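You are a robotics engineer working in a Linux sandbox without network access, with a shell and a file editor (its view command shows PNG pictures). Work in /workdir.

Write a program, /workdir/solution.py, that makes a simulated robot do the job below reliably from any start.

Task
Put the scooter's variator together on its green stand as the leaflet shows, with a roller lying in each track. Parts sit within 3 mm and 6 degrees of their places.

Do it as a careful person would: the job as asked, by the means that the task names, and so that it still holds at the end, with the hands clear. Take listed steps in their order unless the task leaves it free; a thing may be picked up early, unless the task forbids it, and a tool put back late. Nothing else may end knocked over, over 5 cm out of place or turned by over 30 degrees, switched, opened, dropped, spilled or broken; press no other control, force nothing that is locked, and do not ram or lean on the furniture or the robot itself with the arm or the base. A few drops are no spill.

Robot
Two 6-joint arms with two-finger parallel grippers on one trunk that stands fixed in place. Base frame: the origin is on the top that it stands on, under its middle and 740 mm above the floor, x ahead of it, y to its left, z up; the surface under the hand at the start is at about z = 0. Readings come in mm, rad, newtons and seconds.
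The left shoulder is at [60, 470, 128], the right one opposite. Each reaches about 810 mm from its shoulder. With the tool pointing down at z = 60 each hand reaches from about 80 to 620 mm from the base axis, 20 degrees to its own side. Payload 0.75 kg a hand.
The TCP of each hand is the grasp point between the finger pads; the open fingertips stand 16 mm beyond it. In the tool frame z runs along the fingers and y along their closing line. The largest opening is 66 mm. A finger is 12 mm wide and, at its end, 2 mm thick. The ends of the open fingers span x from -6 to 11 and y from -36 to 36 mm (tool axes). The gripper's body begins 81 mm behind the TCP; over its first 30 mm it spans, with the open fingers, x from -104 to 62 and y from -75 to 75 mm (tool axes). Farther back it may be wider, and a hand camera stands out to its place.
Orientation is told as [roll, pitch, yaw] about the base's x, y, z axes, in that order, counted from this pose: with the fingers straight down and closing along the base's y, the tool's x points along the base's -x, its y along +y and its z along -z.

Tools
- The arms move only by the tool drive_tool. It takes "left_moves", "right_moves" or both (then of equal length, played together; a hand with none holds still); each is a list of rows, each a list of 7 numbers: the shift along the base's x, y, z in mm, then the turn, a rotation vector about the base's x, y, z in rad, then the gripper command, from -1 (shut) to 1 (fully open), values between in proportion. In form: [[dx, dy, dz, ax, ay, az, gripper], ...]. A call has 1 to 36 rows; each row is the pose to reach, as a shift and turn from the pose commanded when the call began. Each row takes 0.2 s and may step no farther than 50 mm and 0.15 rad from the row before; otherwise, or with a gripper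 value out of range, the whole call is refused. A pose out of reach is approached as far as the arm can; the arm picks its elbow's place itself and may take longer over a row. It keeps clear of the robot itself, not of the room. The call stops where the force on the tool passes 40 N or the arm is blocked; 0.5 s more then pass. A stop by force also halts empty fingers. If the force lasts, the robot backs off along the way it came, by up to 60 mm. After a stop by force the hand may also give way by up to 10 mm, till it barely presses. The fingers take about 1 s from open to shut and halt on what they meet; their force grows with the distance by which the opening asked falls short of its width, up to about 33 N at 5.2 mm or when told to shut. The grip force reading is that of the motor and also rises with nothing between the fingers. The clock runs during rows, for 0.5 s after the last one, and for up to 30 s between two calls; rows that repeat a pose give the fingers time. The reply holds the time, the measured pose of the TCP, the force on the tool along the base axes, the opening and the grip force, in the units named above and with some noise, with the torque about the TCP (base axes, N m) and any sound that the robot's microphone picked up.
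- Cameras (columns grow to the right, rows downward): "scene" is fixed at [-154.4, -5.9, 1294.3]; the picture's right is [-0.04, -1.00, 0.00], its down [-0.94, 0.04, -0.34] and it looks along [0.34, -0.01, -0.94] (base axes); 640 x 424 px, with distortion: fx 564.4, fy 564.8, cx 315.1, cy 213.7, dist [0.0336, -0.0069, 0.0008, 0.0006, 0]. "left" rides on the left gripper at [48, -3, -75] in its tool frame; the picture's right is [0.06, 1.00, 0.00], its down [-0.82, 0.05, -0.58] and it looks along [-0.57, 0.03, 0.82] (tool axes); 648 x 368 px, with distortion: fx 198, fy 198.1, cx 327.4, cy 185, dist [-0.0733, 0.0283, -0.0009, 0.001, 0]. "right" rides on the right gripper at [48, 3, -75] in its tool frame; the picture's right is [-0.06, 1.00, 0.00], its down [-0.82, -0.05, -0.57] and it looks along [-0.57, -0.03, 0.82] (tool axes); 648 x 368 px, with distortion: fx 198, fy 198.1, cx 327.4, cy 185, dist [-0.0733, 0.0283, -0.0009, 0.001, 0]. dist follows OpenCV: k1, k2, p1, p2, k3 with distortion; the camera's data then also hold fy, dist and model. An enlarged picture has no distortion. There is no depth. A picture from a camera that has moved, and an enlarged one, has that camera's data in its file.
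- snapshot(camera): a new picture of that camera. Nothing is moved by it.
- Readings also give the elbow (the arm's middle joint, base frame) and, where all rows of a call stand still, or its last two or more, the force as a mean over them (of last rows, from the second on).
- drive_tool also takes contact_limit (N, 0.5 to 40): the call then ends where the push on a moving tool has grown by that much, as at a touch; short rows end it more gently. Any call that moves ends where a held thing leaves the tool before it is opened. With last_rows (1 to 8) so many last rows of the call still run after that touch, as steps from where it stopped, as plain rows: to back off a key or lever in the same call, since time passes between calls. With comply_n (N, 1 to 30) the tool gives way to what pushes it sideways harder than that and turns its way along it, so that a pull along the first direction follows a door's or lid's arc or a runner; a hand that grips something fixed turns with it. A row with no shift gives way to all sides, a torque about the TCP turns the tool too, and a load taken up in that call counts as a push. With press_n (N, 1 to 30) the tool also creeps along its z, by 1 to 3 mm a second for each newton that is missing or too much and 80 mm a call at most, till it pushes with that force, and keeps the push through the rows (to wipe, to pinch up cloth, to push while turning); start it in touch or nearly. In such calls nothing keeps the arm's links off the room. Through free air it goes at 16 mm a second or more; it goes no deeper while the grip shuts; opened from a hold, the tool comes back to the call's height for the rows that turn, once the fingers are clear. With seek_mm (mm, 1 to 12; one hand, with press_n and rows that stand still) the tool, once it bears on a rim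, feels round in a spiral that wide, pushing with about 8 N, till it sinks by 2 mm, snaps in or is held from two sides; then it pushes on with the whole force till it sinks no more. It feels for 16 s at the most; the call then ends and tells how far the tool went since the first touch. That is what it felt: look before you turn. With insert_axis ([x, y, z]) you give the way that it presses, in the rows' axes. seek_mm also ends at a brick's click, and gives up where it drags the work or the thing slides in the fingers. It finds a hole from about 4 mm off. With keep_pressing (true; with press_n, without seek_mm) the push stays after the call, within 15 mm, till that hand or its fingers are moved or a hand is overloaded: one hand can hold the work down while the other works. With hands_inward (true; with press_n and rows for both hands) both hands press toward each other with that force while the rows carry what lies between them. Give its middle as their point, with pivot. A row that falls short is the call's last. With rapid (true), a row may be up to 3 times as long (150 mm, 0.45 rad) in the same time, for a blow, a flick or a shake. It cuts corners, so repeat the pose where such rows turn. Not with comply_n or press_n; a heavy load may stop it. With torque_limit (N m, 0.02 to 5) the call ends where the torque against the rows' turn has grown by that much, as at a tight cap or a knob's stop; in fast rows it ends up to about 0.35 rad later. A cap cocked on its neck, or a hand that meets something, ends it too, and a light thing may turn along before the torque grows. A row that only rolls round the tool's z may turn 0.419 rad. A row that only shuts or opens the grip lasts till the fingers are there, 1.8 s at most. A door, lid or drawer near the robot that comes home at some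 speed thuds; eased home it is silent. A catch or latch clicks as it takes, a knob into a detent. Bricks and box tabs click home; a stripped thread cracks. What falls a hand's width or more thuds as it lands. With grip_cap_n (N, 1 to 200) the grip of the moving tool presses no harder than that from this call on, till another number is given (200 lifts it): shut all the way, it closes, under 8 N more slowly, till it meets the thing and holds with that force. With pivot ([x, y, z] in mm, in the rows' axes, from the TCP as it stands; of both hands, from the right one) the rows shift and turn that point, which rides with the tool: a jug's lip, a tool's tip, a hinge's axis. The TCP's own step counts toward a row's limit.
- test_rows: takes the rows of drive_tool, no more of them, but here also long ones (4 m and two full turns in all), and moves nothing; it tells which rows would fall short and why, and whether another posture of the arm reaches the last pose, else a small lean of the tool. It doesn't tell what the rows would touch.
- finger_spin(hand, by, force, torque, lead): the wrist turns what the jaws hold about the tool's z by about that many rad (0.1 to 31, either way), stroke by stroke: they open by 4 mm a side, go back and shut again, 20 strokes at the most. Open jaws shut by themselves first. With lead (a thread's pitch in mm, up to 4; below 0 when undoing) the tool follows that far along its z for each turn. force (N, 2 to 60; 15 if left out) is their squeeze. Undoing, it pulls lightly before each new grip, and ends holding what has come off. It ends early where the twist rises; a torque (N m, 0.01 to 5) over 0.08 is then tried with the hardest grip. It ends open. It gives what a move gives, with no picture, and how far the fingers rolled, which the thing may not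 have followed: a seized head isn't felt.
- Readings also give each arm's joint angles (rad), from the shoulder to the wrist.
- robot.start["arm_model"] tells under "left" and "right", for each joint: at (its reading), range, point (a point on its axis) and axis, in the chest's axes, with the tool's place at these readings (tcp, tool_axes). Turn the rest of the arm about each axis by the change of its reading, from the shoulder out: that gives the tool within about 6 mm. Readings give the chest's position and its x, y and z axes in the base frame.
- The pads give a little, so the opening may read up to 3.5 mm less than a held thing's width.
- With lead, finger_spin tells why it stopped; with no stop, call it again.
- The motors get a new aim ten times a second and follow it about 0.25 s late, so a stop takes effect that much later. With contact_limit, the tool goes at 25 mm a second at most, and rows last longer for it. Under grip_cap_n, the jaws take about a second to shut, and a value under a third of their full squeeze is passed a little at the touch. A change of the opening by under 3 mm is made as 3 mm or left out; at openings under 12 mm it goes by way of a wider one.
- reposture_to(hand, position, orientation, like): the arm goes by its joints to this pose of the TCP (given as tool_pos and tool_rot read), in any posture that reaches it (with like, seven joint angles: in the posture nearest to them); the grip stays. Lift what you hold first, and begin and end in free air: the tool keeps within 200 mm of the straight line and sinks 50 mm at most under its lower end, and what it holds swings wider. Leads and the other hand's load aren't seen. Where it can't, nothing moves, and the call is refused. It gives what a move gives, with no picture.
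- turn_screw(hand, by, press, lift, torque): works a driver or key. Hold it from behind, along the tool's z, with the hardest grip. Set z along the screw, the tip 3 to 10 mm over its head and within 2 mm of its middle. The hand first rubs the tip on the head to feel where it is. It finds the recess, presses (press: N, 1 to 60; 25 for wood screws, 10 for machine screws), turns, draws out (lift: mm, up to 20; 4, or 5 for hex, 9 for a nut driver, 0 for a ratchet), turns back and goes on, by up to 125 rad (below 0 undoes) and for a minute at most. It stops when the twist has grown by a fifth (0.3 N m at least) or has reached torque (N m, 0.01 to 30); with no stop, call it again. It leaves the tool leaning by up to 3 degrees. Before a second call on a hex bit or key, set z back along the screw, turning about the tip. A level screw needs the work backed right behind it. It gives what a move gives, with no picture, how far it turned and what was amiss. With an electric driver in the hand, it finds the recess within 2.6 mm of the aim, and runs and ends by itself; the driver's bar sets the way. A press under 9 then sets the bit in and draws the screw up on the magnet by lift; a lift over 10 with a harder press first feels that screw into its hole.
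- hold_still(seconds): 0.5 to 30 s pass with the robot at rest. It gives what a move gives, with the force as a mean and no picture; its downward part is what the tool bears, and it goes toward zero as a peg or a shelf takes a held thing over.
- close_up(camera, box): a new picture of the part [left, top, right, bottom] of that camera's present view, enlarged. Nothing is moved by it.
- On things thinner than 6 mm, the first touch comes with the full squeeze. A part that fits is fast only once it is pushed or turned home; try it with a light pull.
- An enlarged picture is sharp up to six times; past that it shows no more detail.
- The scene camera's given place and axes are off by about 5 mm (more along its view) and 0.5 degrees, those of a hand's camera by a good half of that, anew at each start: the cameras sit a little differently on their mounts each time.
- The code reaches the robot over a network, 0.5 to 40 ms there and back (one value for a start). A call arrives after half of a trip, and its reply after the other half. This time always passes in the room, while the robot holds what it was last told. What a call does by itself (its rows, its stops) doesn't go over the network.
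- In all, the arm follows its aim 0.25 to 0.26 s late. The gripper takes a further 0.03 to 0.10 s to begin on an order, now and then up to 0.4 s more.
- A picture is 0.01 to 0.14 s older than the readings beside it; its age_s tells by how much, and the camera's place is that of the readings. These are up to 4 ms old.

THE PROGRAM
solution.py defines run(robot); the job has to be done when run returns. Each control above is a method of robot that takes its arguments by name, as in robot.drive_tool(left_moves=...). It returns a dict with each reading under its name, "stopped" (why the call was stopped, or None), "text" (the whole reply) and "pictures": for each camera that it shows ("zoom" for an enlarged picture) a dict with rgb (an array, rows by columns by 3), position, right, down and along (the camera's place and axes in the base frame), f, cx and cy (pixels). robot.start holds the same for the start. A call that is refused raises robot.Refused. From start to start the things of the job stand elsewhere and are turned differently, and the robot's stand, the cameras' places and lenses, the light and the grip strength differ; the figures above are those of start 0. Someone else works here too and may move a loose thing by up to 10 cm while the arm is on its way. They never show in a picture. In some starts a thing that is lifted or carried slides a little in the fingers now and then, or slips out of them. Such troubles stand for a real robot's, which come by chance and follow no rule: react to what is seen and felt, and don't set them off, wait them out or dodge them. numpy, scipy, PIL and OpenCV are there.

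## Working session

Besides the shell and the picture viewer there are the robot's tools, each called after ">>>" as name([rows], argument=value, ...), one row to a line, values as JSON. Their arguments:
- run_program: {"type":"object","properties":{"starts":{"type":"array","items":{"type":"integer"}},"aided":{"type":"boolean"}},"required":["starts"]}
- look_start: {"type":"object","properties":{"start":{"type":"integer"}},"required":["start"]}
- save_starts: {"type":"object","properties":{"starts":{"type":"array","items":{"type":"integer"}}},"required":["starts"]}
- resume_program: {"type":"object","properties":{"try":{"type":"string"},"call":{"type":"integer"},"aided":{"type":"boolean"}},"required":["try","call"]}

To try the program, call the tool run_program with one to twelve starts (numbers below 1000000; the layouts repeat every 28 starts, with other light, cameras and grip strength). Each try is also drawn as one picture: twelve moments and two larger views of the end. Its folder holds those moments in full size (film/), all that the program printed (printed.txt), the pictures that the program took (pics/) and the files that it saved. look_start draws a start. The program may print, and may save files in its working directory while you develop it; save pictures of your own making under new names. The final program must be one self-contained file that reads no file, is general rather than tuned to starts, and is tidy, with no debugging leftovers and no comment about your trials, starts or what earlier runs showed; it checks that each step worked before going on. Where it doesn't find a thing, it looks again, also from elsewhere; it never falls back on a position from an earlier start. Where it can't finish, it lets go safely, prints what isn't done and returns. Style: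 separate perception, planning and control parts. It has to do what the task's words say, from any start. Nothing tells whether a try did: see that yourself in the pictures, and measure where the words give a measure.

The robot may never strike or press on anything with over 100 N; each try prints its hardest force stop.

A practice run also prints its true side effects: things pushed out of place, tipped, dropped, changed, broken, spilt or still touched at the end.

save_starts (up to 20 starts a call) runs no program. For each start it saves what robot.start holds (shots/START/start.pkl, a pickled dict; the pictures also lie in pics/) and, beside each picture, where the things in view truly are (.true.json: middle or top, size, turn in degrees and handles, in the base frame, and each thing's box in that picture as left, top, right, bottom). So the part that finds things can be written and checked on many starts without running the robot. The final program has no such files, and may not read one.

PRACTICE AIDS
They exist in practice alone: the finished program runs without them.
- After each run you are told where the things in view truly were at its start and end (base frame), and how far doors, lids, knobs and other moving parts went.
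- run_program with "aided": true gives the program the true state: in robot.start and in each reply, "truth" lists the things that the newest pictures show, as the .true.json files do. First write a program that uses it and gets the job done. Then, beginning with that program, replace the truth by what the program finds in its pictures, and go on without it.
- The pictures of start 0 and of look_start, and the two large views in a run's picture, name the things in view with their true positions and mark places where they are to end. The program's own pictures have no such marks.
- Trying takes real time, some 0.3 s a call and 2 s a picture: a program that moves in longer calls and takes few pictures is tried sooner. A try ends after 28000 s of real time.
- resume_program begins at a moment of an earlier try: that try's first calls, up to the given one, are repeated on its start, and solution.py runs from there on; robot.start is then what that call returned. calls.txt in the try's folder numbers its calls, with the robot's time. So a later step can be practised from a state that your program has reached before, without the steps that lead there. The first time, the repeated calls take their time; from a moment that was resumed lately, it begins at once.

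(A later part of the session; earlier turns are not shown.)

```bash
cd /workdir && sed -n 520,1060p solution.py
```

```text
NARROW, WIDE = (8, 6, 5, 4, 3, 3), (14, 10, 8, 6, 5, 4, 3, 3, 3)


def evidence(fit):
    return (fit.score - 0.35) * np.sqrt(fit.count)


def fit_shape(view, mesh, place, spread, covers=(), reaches=NARROW, expected=None, count=400, outline_only=False):
    """Refines a pose (camera frame) on the picture's edges.

    `spread` is the covariance of the step (turn, shift; own frame) from the `expected` pose.
    The score is the share of the shape's visible edges that the picture confirms.
    """
    expected = place if expected is None else expected
    prior = np.linalg.inv(spread)
    full = 20. if outline_only else 8.
    for k, reach in enumerate(reaches):
        if k % 3 == 0:
            points, tangents = edge_samples(view, mesh, place, covers, count, outline_only)
            if len(points) < 12:
                return Fit(place, 0., len(points))
        pixels, normals = image_normals(view, place, points, tangents)
        offsets, weights = nearest_edges(view, pixels, normals, reach, full)
        slope = np.stack([np.sum((view.project(apply(place, points + 1e-3 * e)) - pixels) * normals, 1)
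                          for e in np.eye(3)], 1) / 1e-3
        jacobian = np.c_[np.cross(points, slope), slope]
        pull = prior @ pose_step(inv(expected) @ place)
        step = np.zeros(6)
        for _ in range(3):
            weighted = jacobian.T * weights / (1 + ((offsets - jacobian @ step) / (0.3 * reach)) ** 2)
            step = np.linalg.solve(weighted @ jacobian + prior, weighted @ offsets - pull)
        place = place @ step_pose(step)
    agreement = np.exp(-0.5 * ((offsets - jacobian @ step) / 0.8) ** 2)
    return Fit(place, float(np.mean(np.minimum(2.5 * weights, 1) * agreement)), len(points))


def spread_of(turn_degrees, shift_mm, axes=np.eye(3)):
    """A covariance for `fit_shape` from deviations along the given axes (columns, own frame)."""
    sigma = np.r_[np.radians(turn_degrees) * np.ones(3), shift_mm * np.ones(3)]
    both = np.kron(np.eye(2), axes)
    return both @ np.diag(sigma ** 2) @ both.T


# ----------------------------------------------------------------------------------------------
# Perception: finding the fingers, the pulley and the parts. Poses are in the frame of `view.pose`.
# ----------------------------------------------------------------------------------------------

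def match(view, mesh, place, spread, search=0., others=(), centre=(0, 0, 0), **options):
    """Fits a shape that is expected at `place`, first looking for it up to `search` mm around."""
    covers = view.covers_with(others)
    start = expected = inv(view.pose) @ place
    if search:
        radius = search * view.f[0] / max(apply(expected, centre)[2], 20)
        start, _ = search_shift(view, mesh, expected, radius, covers, centre=centre)
        start = pose(expected[:3, :3], apply(start, centre) - expected[:3, :3] @ centre)
    fit = fit_shape(view, mesh, start, spread, covers, expected=expected, **options)
    return fit._replace(pose=view.pose @ fit.pose)


def find_fingers(view, expected, width):
    """The hand's pose in the camera's frame, from the outline of the open fingers."""
    mesh = finger_mesh(width)
    fits = []
    for depth in np.arange(-9, 10, 3):
        start = shift(z=depth) @ expected
        samples = edge_samples(view, mesh, start, count=100, outline_only=True)
        start, _ = search_shift(view, mesh, start, 0.1 * view.f[0], samples=samples)
        fits.append(fit_shape(view, mesh, pose(expected[:3, :3], start[:3, 3]), spread_of(0.3, 5), expected=expected,
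                              reaches=(16, 12, 8, 6, 4, 4, 3, 3, 3), outline_only=True))
    return max(fits, key=lambda fit: fit.score)


def find_stand(view, base):
    """The middle of the greenest patch of the stand's size on the work top."""
    cell = 4.
    xs, ys = np.meshgrid(np.arange(120, 480, cell), np.arange(-400, 400, cell), indexing='ij')
    grid = apply(base, np.stack([xs, ys, np.full_like(xs, 19)], -1))
    pixels = view.pixels_of(grid)
    red, green, blue = np.moveaxis(np.log(view.sample(pixels)), -1, 0)
    greenness = np.clip(green - (red + blue) / 2, 0, 0.25) * view.inside(pixels)
    radius = np.hypot(*np.mgrid[-20:21, -20:21]) * cell
    ring = (((radius > 50) & (radius < 75)) - 1.5 * (radius < 35)).astype(np.float32)
    response = cv2.filter2D(greenness.astype(np.float32), -1, ring, borderType=cv2.BORDER_CONSTANT)
    return grid[np.unravel_index(response.argmax(), response.shape)] * [1, 1, 0]


def find_pulley(view, place, turns=(0,), mesh=PULLEY):
    """The pulley's pose, looked for round a rough place, nearer and farther too, and at each of these turns."""
    centre, expected, starts = 50 * Z, inv(view.pose) @ place, []
    middle = apply(expected, centre)
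    for depth in (0, -18, 18, -36):
        found = [search_shift(view, mesh, shift(*depth * unit(middle)) @ expected @ pose(rot_z(turn)),
                              45 * view.f[0] / middle[2], view.covers, 5, centre) for turn in turns]
        starts += [start for start, _ in sorted(found, key=lambda pair: -pair[1])[:5]]
    for _ in range(3):
        fits = [fit_shape(view, mesh, start, spread_of(6, 20), view.covers, WIDE) for start in starts]
        best = max(fits, key=lambda fit: fit.score * (fit.count > 120))
        starts = [best.pose]
    return best._replace(pose=view.pose @ best.pose)


def track_pulley(view, place, others, meshes):
    """The pulley's fit, as one of these shapes, where it last stood or, if that fit is poor, round about there."""
    fits, searches = [], ((spread_of(1, 2), 0, NARROW), (spread_of([1, 1, 5], 8), 15, WIDE))
    for (spread, search, reaches), mesh in product(searches, meshes):
        if all(fit.score < 0.65 for fit in fits):
            fits.append(match(view, mesh, place, spread, search, others, PULLEY_MIDDLE, reaches=reaches))
    return max(fits, key=lambda fit: fit.score * is_pulley(fit))


def is_pulley(fit):
    return fit.score > 0.45 and fit.count > 120


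def find_leaflet(view):
    """The pose of the middle of the leaflet's foot, from the step in brightness along its rim; None if unclear."""
    half, up = LEAFLET_WIDTH / 2, unit(np.array([1, 0, LEAFLET_SLOPE]))
    rim = [(Y * y, up, -X) for y in np.linspace(-half + 8, half - 8, 24)]
    rim += [(Y * half * side + up * s, -side * Y, side * Y) for side in (-1, 1) for s in np.linspace(8, 150, 10)]
    probes = np.array([[point + 4 * inward, point + 4 * outward] for point, inward, outward in rim])
    shifts = np.array(list(product(range(150, 240, 3), range(-100, 101, 3), [0])))
    whiteness, best = np.log(view.rgb[..., 2] + np.float32(8)), (3., None)
    for turn in np.radians(np.arange(-8, 8.1, 1.6)):
        pixels = view.pixels_of(probes @ rot_z(turn).T + shifts[:, None, None])
        values = view.sample(pixels, whiteness)
        scores = np.sum(np.clip(values[..., 0] - values[..., 1], -0.6, 0.6) * view.inside(pixels).all(-1), axis=1)
        if scores.max() > best[0]:
            best = scores.max(), pose(rot_z(turn), shifts[scores.argmax()])
    return best[1]


def likeness(kind, colours):
    """How much each colour stands out in the way that this kind of part does."""
    red, green, blue = np.moveaxis(np.log(colours + np.float32(8)), -1, 0)
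    if kind in ('slide', 'plate'):
        return -(red + green) / 2
    return {'roller': red - green, 'collar': green - blue, 'boss': 1.5 * blue - 0.5 * red}[kind]


def find_spots(view, kind, middle, radius, least=0.12):
    """Places round a point where a small patch has the colour of this kind of part, the clearest first."""
    cell, length, blur, height = {'plate': (4, 29, 4, 20), 'boss': (1, 51, 4, 30)}.get(kind, (1, 35, 3, 14))
    steps = np.arange(-radius, radius + 1, cell)
    grid = np.stack(np.meshgrid(middle[0] + steps, middle[1] + steps, [height], indexing='ij'), -1)[:, :, 0]
    pixels = view.pixels_of(grid)
    colours = cv2.GaussianBlur(view.rgb.astype(np.float32), (0, 0), 0.7)
    value = likeness(kind, view.sample(pixels, colours))
    value[~view.inside(pixels)] = np.median(likeness(kind, colours))
    background = np.full_like(value, -np.inf)
    for angle in np.arange(12) * np.pi / 12:
        ends = [np.round(length // 2 * (1 + s * np.array([np.cos(angle), np.sin(angle)]))).astype(int) for s in (-1, 1)]
        line = cv2.line(np.zeros((length, length), np.uint8), *(end.tolist() for end in ends), 1)
        background = np.maximum(background, cv2.morphologyEx(value, cv2.MORPH_OPEN, line))
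    response = cv2.GaussianBlur(value - background, (0, 0), blur)
    peaks = (response >= cv2.dilate(response, np.ones((21, 21), np.uint8))) & (response > least)
    spots = grid[peaks][np.argsort(-response[peaks])]
    return spots[~hidden(apply(inv(view.pose), spots), view.covers)]


def colour_fit(view, kind, place, covers):
    """How well the part's colour fills its shape and ends at its outline, up to 1; middling where glare hides it."""
    mesh, seen = MESHES[kind], inv(view.pose) @ place
    distance, steps = np.linalg.norm(seen[:3, 3]), np.linspace(-1, 1, 35) * (mesh.radius + 4)
    grid = np.stack(np.meshgrid(steps, steps, [distance]), -1).reshape(-1, 3) @ swing(Z, seen[:3, 3]).T
    pixels = view.project(grid)
    on = hidden(3 * grid, [(mesh, seen)])
    near, around = (cv2.dilate(on.reshape(35, 35).astype(np.uint8), np.ones((n, n), np.uint8)).ravel() for n in (3, 7))
    framed = view.inside(pixels) & ~hidden(grid, view.covers)
    if framed[on].mean() < 0.8:
        return 0.
    shown = framed & ~hidden(grid * (1 - 5 / distance), covers)
    if shown[on].mean() < (0.7 if kind == 'boss' else 0.25):
        return 0.
    on, off, colours = on & shown, (around > near) & framed, view.sample(pixels, view.rgb)
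    washed_out = kind not in ('slide', 'plate') and np.mean(colours[on | off].max(1) > 250) > 0.3
    return max(rate_colours(kind, colours, on, off, on_pulley(place[:3, 3])), 0.7 * washed_out)


def rate_colours(kind, colours, on, off, in_pulley):
    """How well the colours `on` a shape, against those `off` it, suit this kind of part."""
    red, green, blue = np.log(colours + 8.).T
    if kind == 'boss':
        steely = np.percentile(blue[on], 93) > np.median(blue[off]) and np.percentile((red - blue)[on], 10) < 0.3
        return steely * (0.55 if in_pulley else 0.8)
    if kind == 'plate':
        return 0.8 * (np.mean((np.abs(red - blue) > 0.7)[on]) < 0.03)
    orange = np.mean((red - green > 0.9 * (green - blue))[on]) > 0.25
    if kind in ('roller', 'collar') and orange != (kind == 'roller'):
        return 0.
    value, least = red - blue, 0.17
    if kind == 'slide':
        value, least = (-(red + green) / 2, 0.4) if in_pulley else (0.5 * red + 2.5 * blue - 4 * green, 0.2)
    inner, outer = np.median(value[on]), np.median(value[off])
    level = (inner + outer) / 2
    return float(np.mean(value[on] > level) - np.mean(value[off] > level)) if inner - outer > least else 0.


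def reaches_at(scale):
    """How far to look for a part's edges, round by round, in a picture with so many pixels a millimetre."""
    return [max(round(mm * scale), 3) for mm in (2.5, 2, 1.5, 1.2, 0.9, 0.6, 0.4, 0, 0)]


def recognise(view, kind, spot, scene, known=None):
    """The part of this kind that rests near a spot (or still has about its `known` pose), or None."""
    mesh, others, to_camera, eye = MESHES[kind], scene.bodies(), inv(view.pose), view.pose[:3, 3]
    covers = view.covers_with(others)
    scale = view.f[0] / np.linalg.norm(spot - eye)
    radius = {'roller': 9, 'slide': 9, 'collar': 14}.get(kind, 22) * scale

    def located(place):
        found, quality = search_shift(view, mesh, to_camera @ place, radius, covers, max(round(scale), 3))
        return quality, pose(place[:3, :3], view.at_height((view.pose @ found)[:3, 3], place[2, 3]))

    def refined(place, tilt=1., sink=0.6):
        spread = spread_of([tilt, tilt, 15], [8, 8, sink], place[:3, :3].T)
        return match(view, mesh, place, spread, others=others, reaches=reaches_at(scale))

    def bevel_evidence(fit):
        expected_up = Z if known is None else known[:3, 2]
        return (fit.score - 0.4) * fit.count * (1 + 0.1 * fit.pose[:3, 2] @ (Z + expected_up))
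    guesses = []
    for (matrix, lift, span), floor in product(RESTS[kind], scene.floors_near(spot, 25)):
        for yaw in np.radians(np.arange(0, span, {'slide': 20, 'roller': 15}.get(kind, 10))):
            quality, place = located(pose(rot_z(yaw) @ matrix, view.at_height(spot, floor + lift)))
            if floor in scene.floors_near(place[:3, 3], 7):
                guesses.append((quality, place))
    guesses = sorted(guesses, key=lambda guess: -guess[0])[:20 if kind == 'slide' else 8]
    fits = [refined(place) for _, place in guesses + ([] if known is None else [located(known)])]
    rated = []
    for fit in sorted(fits, key=evidence, reverse=True)[:4]:
        if kind == 'slide':
            fit = max(fit, refined(fit.pose @ UPSIDE_DOWN), key=bevel_evidence)
        depths = (0,) if known is None else (0, -3, 3, -7, 7)
        starts = [shift(*depth * unit(spot - eye)) @ fit.pose for depth in depths if fit.score > 0.3]
        leaning = max((refined(start, 8, 2) for start in starts), key=lambda fit: fit.score, default=fit)
        fit = leaning if leaning.score > fit.score + 0.06 else fit
        colour = colour_fit(view, kind, fit.pose, covers) if fit.score > 0.45 else 0
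        colour = max(colour, {'slide': 0.7, 'boss': 0.55}.get(kind, 0) * (known is not None))
        rated.append((evidence(fit) * colour, colour, fit))
    _, colour, fit = max(rated, key=lambda entry: entry[0], default=(0, 0, None))
    return Part(kind, fit.pose) if is_part(colour, fit) else None


def is_part(colour, fit):
    return colour > 0.5 and fit.score + 0.5 * colour > 0.95


def find_held(view, kind, hand, expected, others, radius):
    """The pose in the hand of a part that the fingers hold up to `radius` mm off what is expected, or None."""
    axes = expected[:3, :3].T
    starts = [turned(expected, rot(Y * turn)) for turn in ((0,) if kind == 'roller' else (0, -0.15, 0.15))]
    fits = [match(view, MESHES[kind], hand @ start, spread_of([1.5, 6, 3], [3, 0.6, 1.5], axes), search, others,
                  reaches=WIDE) for start in starts for search in (0, radius)]
    best = max(fits, key=lambda fit: fit.score * np.sqrt(fit.count))
    return inv(hand) @ best.pose if best.score > 0.4 else None


def lies_in(seat, place, distance, degrees):
    """Whether a part's pose is this near to that of its seat."""
    error = inv(seat.pose) @ place
    turn = np.arccos(min(abs(error[2, 2]), 1))
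    if seat.kind in SPINS:
        turn = min(np.linalg.norm(rotvec(rot_z(spin) @ error[:3, :3])) for spin in SPINS[seat.kind])
    return np.linalg.norm(error[:3, 3]) < distance and turn < np.radians(degrees)


def is_seated(view, seat, others):
    """Whether a part is seen to lie in this seat."""
    spread = spread_of(2, [2, 2, 1.5], seat.pose[:3, :3].T)
    fit = max((match(view, MESHES[seat.kind], seat.pose, spread, search, others) for search in (0, 3)),
              key=lambda fit: fit.score)
    coloured = seat.kind == 'boss' or colour_fit(view, seat.kind, fit.pose, view.covers_with(others)) > 0.3
    return coloured and fit.score > 0.52 and lies_in(seat, fit.pose, 2.5, 5.5)


def stray_spots(view, kind, scene):
    """Where to look for a stray: all round the pulley for a grey part, else where its colour is unaccounted for."""
    if kind in ('boss', 'plate'):
        return apply(scene.pulley, [62 * Z] + [rot_z(angle) @ [28, 0, 62] for angle in TRACK_ANGLES])
    steps = np.arange(-50, 51.)
    grid = np.stack(np.meshgrid(steps, steps, [62]), -1)[:, :, 0]
    points = apply(scene.pulley, grid)
    value = likeness(kind, view.sample(view.pixels_of(points), view.rgb))
    known = hidden(2 * apply(inv(view.pose), points.reshape(-1, 3)), view.covers_with(scene.bodies()[1:]))
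    value[known.reshape(value.shape) | (np.hypot(grid[..., 0], grid[..., 1]) > 48)] = np.median(value)
    return [points.reshape(-1, 3)[cv2.GaussianBlur(value, (0, 0), 4).argmax()]]


def refit(view, kind, place, others):
    """Fits a part that need not rest squarely, from about this pose."""
    scale = view.f[0] / np.linalg.norm((place - view.pose)[:3, 3])
    spread = spread_of(6, [1.5, 1.5, 3], place[:3, :3].T)
    return max((match(view, MESHES[kind], shift(z=height) @ place, spread, search, others, reaches=reaches_at(scale))
                for height in (-3, 0, 3) for search in (0, 3)), key=evidence)


def find_stray(view, kind, spot, scene):
    """The fit of a part of this kind that lies anyhow near a spot, or has stuck over a seat there; or None."""
    mesh, others, eye = MESHES[kind], scene.bodies(), view.pose[:3, 3]
    scale = view.f[0] / np.linalg.norm(spot - eye)
    covers, step = view.covers_with(others), max(round(scale), 3)
    discount(view, covers, step)
    guesses = [search_shift(view, mesh, inv(view.pose) @ pose(axes, spot + height * Z), 15 * scale, view.covers, step)
               for axes, height in zip(Rotation.random(600, random_state=0).as_matrix(), cycle((-3, 4, 11)))]
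    starts = [view.pose @ place for place, _ in sorted(guesses, key=lambda guess: -guess[1])[:20]]
    starts += [shift(z=height) @ seat.pose for seat in map(scene.seat, scene.vacant()[:1])
               if seat.kind == kind and np.linalg.norm((seat.pose[:3, 3] - spot)[:2]) < 15 for height in range(2, 25, 4)]
    fits = [match(view, mesh, start, spread_of(15, 6), 0, others, reaches=reaches_at(scale)) for start in starts]
    fits = [refit(view, kind, fit.pose, others) for fit in sorted(fits, key=evidence, reverse=True)[:5]]
    rated = [(colour_fit(view, kind, fit.pose, covers), fit) for fit in fits]
    colour, fit = max(rated, key=lambda entry: entry[0] * evidence(entry[1]))
    return fit if is_part(colour, fit) and not scene.is_in_line(Part(kind, fit.pose), eye) else None


def find_leaning(view, kind, spot, scene):
    """The part of this kind that leans on something near a spot, outside the pulley; or None."""
    fit = find_stray(view, kind, spot, scene)
    return Part(kind, fit.pose) if fit and np.linalg.norm((fit.pose - scene.pulley)[:2, 3]) > 35 else None


def find_again(view, part, scene):
    """The part as a closer view shows it, or None if it is gone."""
    kind, spot = part.kind, part.pose[:3, 3]
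    if on_pulley(spot):
        fit = refit(view, kind, part.pose, scene.bodies())
        return Part(kind, fit.pose) if fit.score > 0.45 else None
    seen = recognise(view, kind, spot, scene, part.pose)
    return seen if seen or kind == 'slide' else find_leaning(view, kind, spot, scene)


# ----------------------------------------------------------------------------------------------
# Kinematics
# ----------------------------------------------------------------------------------------------

SIDES = ('right', 'left')
JOINTS = [0, 1, 3, 4, 5, 6]
DOWN = np.diag([-1., 1., -1.])


def read_pose(reply, side):
    matrix = Rotation.from_euler('xyz', reply[side + '_tool_rot']).as_matrix() @ DOWN
    return pose(matrix, reply[side + '_tool_pos'])


class Chain:
    """One arm's six joints, from the robot's own model of them."""

    def __init__(self, start, side):
        model = start['arm_model'][side]
        chest = shift(*start['chest position'])
        self.side = side
        self.at, self.limits = np.array(model['at'])[JOINTS], np.array(model['range'])[JOINTS]
        self.points, self.axes = apply(chest, model['point'])[JOINTS], unit(np.array(model['axis'])[JOINTS])
        self.tool = chest @ pose(orthonormal(np.transpose(model['tool_axes'])), model['tcp'])
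        self.wrist = inv(self.tool) @ np.r_[self.points[4], 1]
        self.crosses = np.array([np.cross(np.eye(3), axis) for axis in self.axes])

    def frames(self, q):
        """The tool's pose, and a point on each joint's axis with that axis."""
        angles = (q - self.at)[:, None, None]
        turns = np.eye(3) + np.sin(angles) * self.crosses + (1 - np.cos(angles)) * self.crosses @ self.crosses
        matrix, origin, points, axes = np.eye(3), np.zeros(3), np.empty((6, 3)), np.empty((6, 3))
        for j, turn in enumerate(turns):
            points[j], axes[j] = matrix @ self.points[j] + origin, matrix @ self.axes[j]
            matrix = matrix @ turn
            origin = points[j] - matrix @ self.points[j]
        return pose(matrix, origin) @ self.tool, points, axes

    def forward(self, q):
        return self.frames(q)[0]

    def jacobian(self, q, offset=np.eye(4)):
        """The pose `offset` on the tool, and how it turns (first three rows) and shifts with each joint."""
        tool, points, axes = self.frames(q)
        place = tool @ offset
        return place, np.r_[axes.T, np.cross(axes, place[:3, 3] - points).T]

    def solve(self, goal, q):
        """The joints for a tool pose, in the posture of q; None where there are none."""
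        for _ in range(30):
            place, jacobian = self.jacobian(q)
            step = np.linalg.solve(jacobian, np.r_[rotvec(goal @ inv(place)), goal[:3, 3] - place[:3, 3]])
            size = np.abs(step).max()
            q = q + step * min(1, 0.5 / max(size, 1e-9))
            if size < 1e-4:
                return q
        return None

    def upright_posture(self, goal):
        """The joints for a tool pose with the elbow up, the wrist bent and all well within their ranges; else None."""
        wrist = goal @ self.wrist
        offset = wrist[:3] - self.points[1]
        upper, fore = np.linalg.norm(np.diff(self.points[[1, 2, 4]], axis=0), axis=1)
        if not 0.3 < np.linalg.norm(offset) / (upper + fore) < 0.975:
            return None
        azimuth = heading(offset)
        q = self.solve(goal, np.array([azimuth, 0.3, 1.3, 0, 1.5, wrap(azimuth - heading(goal[:, 1]) + np.pi / 2)]))
        if q is None:
            return None
        q = wrap(q)
        return q if q[4] > 0.1 and np.all((q > self.limits[:, 0] + 0.12) & (q < self.limits[:, 1] - 0.12)) else None

    def joints_of(self, reply):
        """The joint readings, sharpened by the finer reading of the tool's place."""
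        q = np.array(reply[self.side + '_joint angles'])[JOINTS]
        read, (place, jacobian) = read_pose(reply, self.side), self.jacobian(q)
        weighted = jacobian.T * np.repeat([1 / 0.0007 ** 2, 1 / 0.12 ** 2], 3)
        error = np.r_[rotvec(read @ inv(place)), read[:3, 3] - place[:3, 3]]
        return q + np.linalg.solve(weighted @ jacobian + np.eye(6) / 0.0006 ** 2, weighted @ error)


class Calibration:
    """How the arms truly stand in the pulley's frame, worked out from sightings of the pulley.

    The unknowns are a correction of the robot's place and, for each arm, the offsets of its joint
    readings and a correction of its camera's mount.
    """

    DEVIATIONS = np.r_[0.002, 0.002, 0.05, 15, 15, 2,
                       [0.02, 0.01, 0.01, 0.05, 0.02, 0.04, 0.005, 0.005, 0.005, 2.5, 2.5, 2.5] * 2]
    NOISE = np.repeat([0.0025, 0.35], 3)
    MIDDLE = np.array([0, 0, 55.])

    def __init__(self, start):
        self.chains = {side: Chain(start, side) for side in SIDES}
        self.told_mounts = {side: inv(chain.forward(chain.joints_of(start))) @ View(start['pictures'][side]).pose
                            for side, chain in self.chains.items()}
        self.rough_base, self.sightings = np.eye(4), []
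        self.adopt(np.zeros(30))

    @staticmethod
    def columns(side):
        return np.arange(12) + 6 + 12 * SIDES.index(side)

    def adopt(self, errors):
        self.errors, self.base = errors, step_pose(errors[:6]) @ self.rough_base
        self.offsets = {side: errors[self.columns(side)[:6]] for side in SIDES}
        self.mounts = {side: self.told_mounts[side] @ step_pose(errors[self.columns(side)[6:]]) for side in SIDES}

    def camera(self, side, q):
        return self.base @ self.chains[side].forward(q + self.offsets[side]) @ self.mounts[side]

    def misfit(self, side, q, camera):
        """How far a sighting lies from the model, and how the unknowns would change that."""
        base = self.base
        tool, points, axes = self.chains[side].frames(q + self.offsets[side])
        expected = base @ tool @ self.mounts[side]
        error = camera @ inv(expected)

        def turns(about, through):
            return np.r_[about.T, np.cross(about, self.MIDDLE - through).T]

        def shifts(along):
            return np.r_[np.zeros((3, 3)), along]
        jacobian = np.zeros((6, 30))
        jacobian[:, :6] = np.c_[turns(np.eye(3), np.zeros(3)), shifts(np.eye(3))]
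        jacobian[:, self.columns(side)] = np.c_[turns(axes @ base[:3, :3].T, apply(base, points)),
                                                turns(expected[:3, :3].T, expected[:3, 3]),
                                                shifts(expected[:3, :3])]
        residual = np.r_[rotvec(error), apply(error, self.MIDDLE) - self.MIDDLE]
        return residual / self.NOISE, jacobian / self.NOISE[:, None]

    def agreeing(self, side):
        """How many of an arm's sightings the model accounts for."""
        return sum(np.linalg.norm(self.misfit(*sighting)[0]) < 8 for sighting in self.sightings if sighting[0] == side)

    def add(self, side, q, camera):
        """Takes in that the camera truly stood at this pose when the joints read q."""
        if not self.sightings:
            moved = camera @ inv(self.camera(side, q))
            self.rough_base = pose(rot_z(heading(moved[:, 0])), moved[:3, 3] * [1, 1, 0])
            self.adopt(self.errors)
        self.sightings.append((side, q, camera))
        for k in range(8):
            normal, pull = np.diag(self.DEVIATIONS ** -2.), -self.errors / self.DEVIATIONS ** 2
            for sighting in self.sightings:
                residual, jacobian = self.misfit(*sighting)
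                weight = 1 / (1 + residual @ residual / 30) if k else 1
                normal, pull = normal + weight * jacobian.T @ jacobian, pull + weight * jacobian.T @ residual
            self.adopt(self.errors + np.linalg.solve(normal, pull))


# ----------------------------------------------------------------------------------------------
# Planning: the room that the hand needs and the room that there is
# ----------------------------------------------------------------------------------------------

ROOMS = np.array([0, 1, 2, 5, 10])


@cache
def hand_points(opening):
    """Points on the hand, in its own frame, and for each the index of the room that it needs."""
    points = [[x, side * (opening / 2 + y), -back]
              for back in (0, 3, 6, 10, 14, 19, 25, 32, 40, 49, 59, 70, 81) for side in (-1, 1)
              for x in np.linspace(-5 - 0.367 * back, 5 + 0.226 * back, 5) for y in (0.1 * back, 1.5 + 0.366 * back)]
    for backs, xs, ys in (((92, 127), (-25, 25), (-75, 75)), ((86, 125), (35, 62), (-24, 24)),
                          ((104, 145), (-107, -45), (-32, 32)), ((150, 220), (-40, 40), (-40, 40))):
        points += [[x, y, -back] for back in backs for x in np.linspace(*xs, 4) for y in np.linspace(*ys, 9)]
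    points = np.array(points)
    return points, 2 + np.digitize(-points[:, 2], [22, 75])


class Terrain:
    """A map of how high things stand, one cell a millimetre, widened by each of the ROOMS."""

    CORNER, SIZE = np.array([-480, -640]), (860, 1440)

    def __init__(self, base, scene, without=None):
        cells = np.moveaxis(np.indices(self.SIZE, np.float32), 0, -1) + self.CORNER.astype(np.float32)

        def distance(point):
            return np.hypot(cells[..., 0] - point[0], cells[..., 1] - point[1])
        height = (BOARD_TOP * on_board(cells)).astype(np.float32)
        for mesh, place in [(RAILS, np.eye(4)), *scene.bodies(without)]:
            height = np.maximum(height, self.tops(mesh, place))
        foot, half = (KEEP_OUT, 280) if scene.leaflet is None else (scene.leaflet, LEAFLET_WIDTH / 2 + 3)
        behind, beside = np.moveaxis((cells - foot[:2, 3]) @ foot[:2, :2], -1, 0)
        card = LEAFLET_SLOPE * (behind + 3) * (np.abs(beside) < half)
        to_mast, to_pole = distance(base[:3, 3]), distance(apply(base, -10 * X))
        mast = np.select([to_pole < 22, to_mast < 34, to_mast < 48], [2000, 98, 52])
        ahead, aside = np.abs(np.moveaxis((cells - base[:2, 3]) @ base[:2, :2] - [60, 0], -1, 0))
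        aside = np.abs(aside - 470)
        octagon = np.max([ahead, aside, (ahead + aside) / np.sqrt(2)], axis=0)
        feet = np.select([octagon < 70, octagon < 102], [200, 14])
        self.height = np.max([height, card, mast, feet], axis=0).astype(np.float32)
        self.widened = np.array([cv2.dilate(self.height, cv2.getStructuringElement(cv2.MORPH_ELLIPSE, (2 * r + 1,) * 2))
                                 for r in ROOMS])
        # The robot lets nothing but the fingertips, and those only low down, come close to the mast's foot.
        self.widened[-2:] = np.maximum(self.widened[-2:], [55 * (to_mast < 58), 55 * (to_mast < 70)])

    def tops(self, mesh, place):
        corners = apply(place, mesh.vertices)[mesh.faces[mesh.normals @ place[2, :3] > 0.02]]
        height = np.zeros(self.SIZE, np.float32)
        for face in corners[np.argsort(corners[..., 2].max(1))]:
            cv2.fillConvexPoly(height, np.round(face[:, :2] - self.CORNER).astype(np.int32)[:, ::-1].copy(),
                               float(face[:, 2].max()))
        return height

    def cell(self, points):
        return tuple(np.clip(np.round(points[..., :2] - self.CORNER).astype(int), 0, np.array(self.SIZE) - 1).T)
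```

```bash
cd /workdir && python - <<'E'
import cv2,numpy as np,glob,os
ims=[]
for run,n in (('064_start338',364),('064_start338',373),('064_start338',434)):
    im=cv2.imread('runs/%s/pics/%03d_zoom.png'%(run,n)); h,w=im.shape[:2]; m=min(h,w); im=im[h//2-m//2:h//2+m//2,w//2-m//2:w//2+m//2]
    im=cv2.resize(im,(420,420),interpolation=cv2.INTER_AREA); cv2.putText(im,'338:%d'%n,(4,20),0,.6,(0,255,255),2); ims.append(im)
cv2.imwrite('/tmp/b.png',np.hstack(ims))
E
sed -n 335,419p runs/064_start334/calls.txt | tr '\n' ';'; ls runs/064_start334/pics | grep png | tail -60 | tr '\n' ' '
```

```text
335 501.4 s test_rows;336 506.3 s drive_tool;337 507.6 s drive_tool;338 507.6 s close_up;339 507.7 s close_up;340 507.7 s close_up;341 507.8 s close_up;342 507.9 s close_up;343 508.0 s close_up;344 508.0 s close_up;345 508.1 s close_up;346 508.2 s close_up;347 508.3 s close_up;348 508.3 s close_up;349 508.7 s test_rows;350 512.6 s drive_tool;351 512.6 s close_up;352 516.6 s drive_tool;353 518.9 s drive_tool;354 521.8 s drive_tool;355 524.5 s drive_tool;356 525.4 s drive_tool;357 526.4 s drive_tool;358 527.5 s drive_tool;359 528.2 s reposture_to;360 528.4 s test_rows;361 529.9 s drive_tool;362 531.4 s drive_tool;363 531.4 s close_up;364 531.4 s close_up;365 532.7 s test_rows;366 535.6 s drive_tool;367 535.6 s close_up;368 540.0 s drive_tool;369 542.5 s drive_tool;370 543.6 s drive_tool;371 544.8 s drive_tool;372 547.7 s drive_tool;373 547.7 s close_up;374 549.6 s drive_tool;375 550.6 s drive_tool;376 551.9 s drive_tool;377 552.3 s test_rows;378 554.6 s drive_tool;379 554.6 s close_up;380 558.4 s drive_tool;381 559.5 s drive_tool;382 560.6 s drive_tool;383 564.3 s drive_tool;384 564.3 s close_up;385 564.5 s close_up;386 566.9 s drive_tool;387 566.9 s close_up;388 567.1 s close_up;389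 570.0 s drive_tool;390 571.7 s drive_tool;391 573.8 s drive_tool;392 573.8 s close_up;393 575.0 s drive_tool;394 576.5 s drive_tool;395 576.5 s close_up;396 576.6 s close_up;397 577.0 s test_rows;398 580.5 s drive_tool;399 580.5 s close_up;400 581.3 s test_rows;401 583.6 s drive_tool;402 586.2 s drive_tool;403 587.1 s drive_tool;404 588.2 s drive_tool;405 591.8 s drive_tool;406 591.8 s close_up;407 592.0 s close_up;408 594.3 s drive_tool;409 594.3 s close_up;410 594.5 s close_up;411 597.5 s drive_tool;412 599.4 s drive_tool;413 600.7 s drive_tool;414 600.7 s close_up;415 602.2 s drive_tool;416 603.7 s drive_tool;417 603.7 s close_up;418 603.8 s close_up;419 606.6 s drive_tool;272_zoom.png 280_zoom.png 281_zoom.png 283_zoom.png 284_zoom.png 288_zoom.png 291_zoom.png 292_zoom.png 296_zoom.png 305_zoom.png 313_zoom.png 319_zoom.png 320_zoom.png 322_zoom.png 323_zoom.png 328_zoom.png 331_zoom.png 332_zoom.png 336_zoom.png 345_zoom.png 353_zoom.png 360_zoom.png 361_zoom.png 363_zoom.png 364_zoom.png 372_zoom.png 375_zoom.png 376_zoom.png 380_zoom.png 381_zoom.png 382_zoom.png 383_zoom.png 384_zoom.png 385_zoom.png 386_zoom.png 387_zoom.png 388_zoom.png 389_zoom.png 390_zoom.png 394_zoom.png 406_zoom.png 407_zoom.png 410_zoom.png 417_zoom.png 423_zoom.png 428_zoom.png 429_zoom.png 431_zoom.png 432_zoom.png 437_zoom.png 440_zoom.png 441_zoom.png 444_zoom.png 451_zoom.png 452_zoom.png 454_zoom.png 455_zoom.png 460_zoom.png 463_zoom.png 464_zoom.png 
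```

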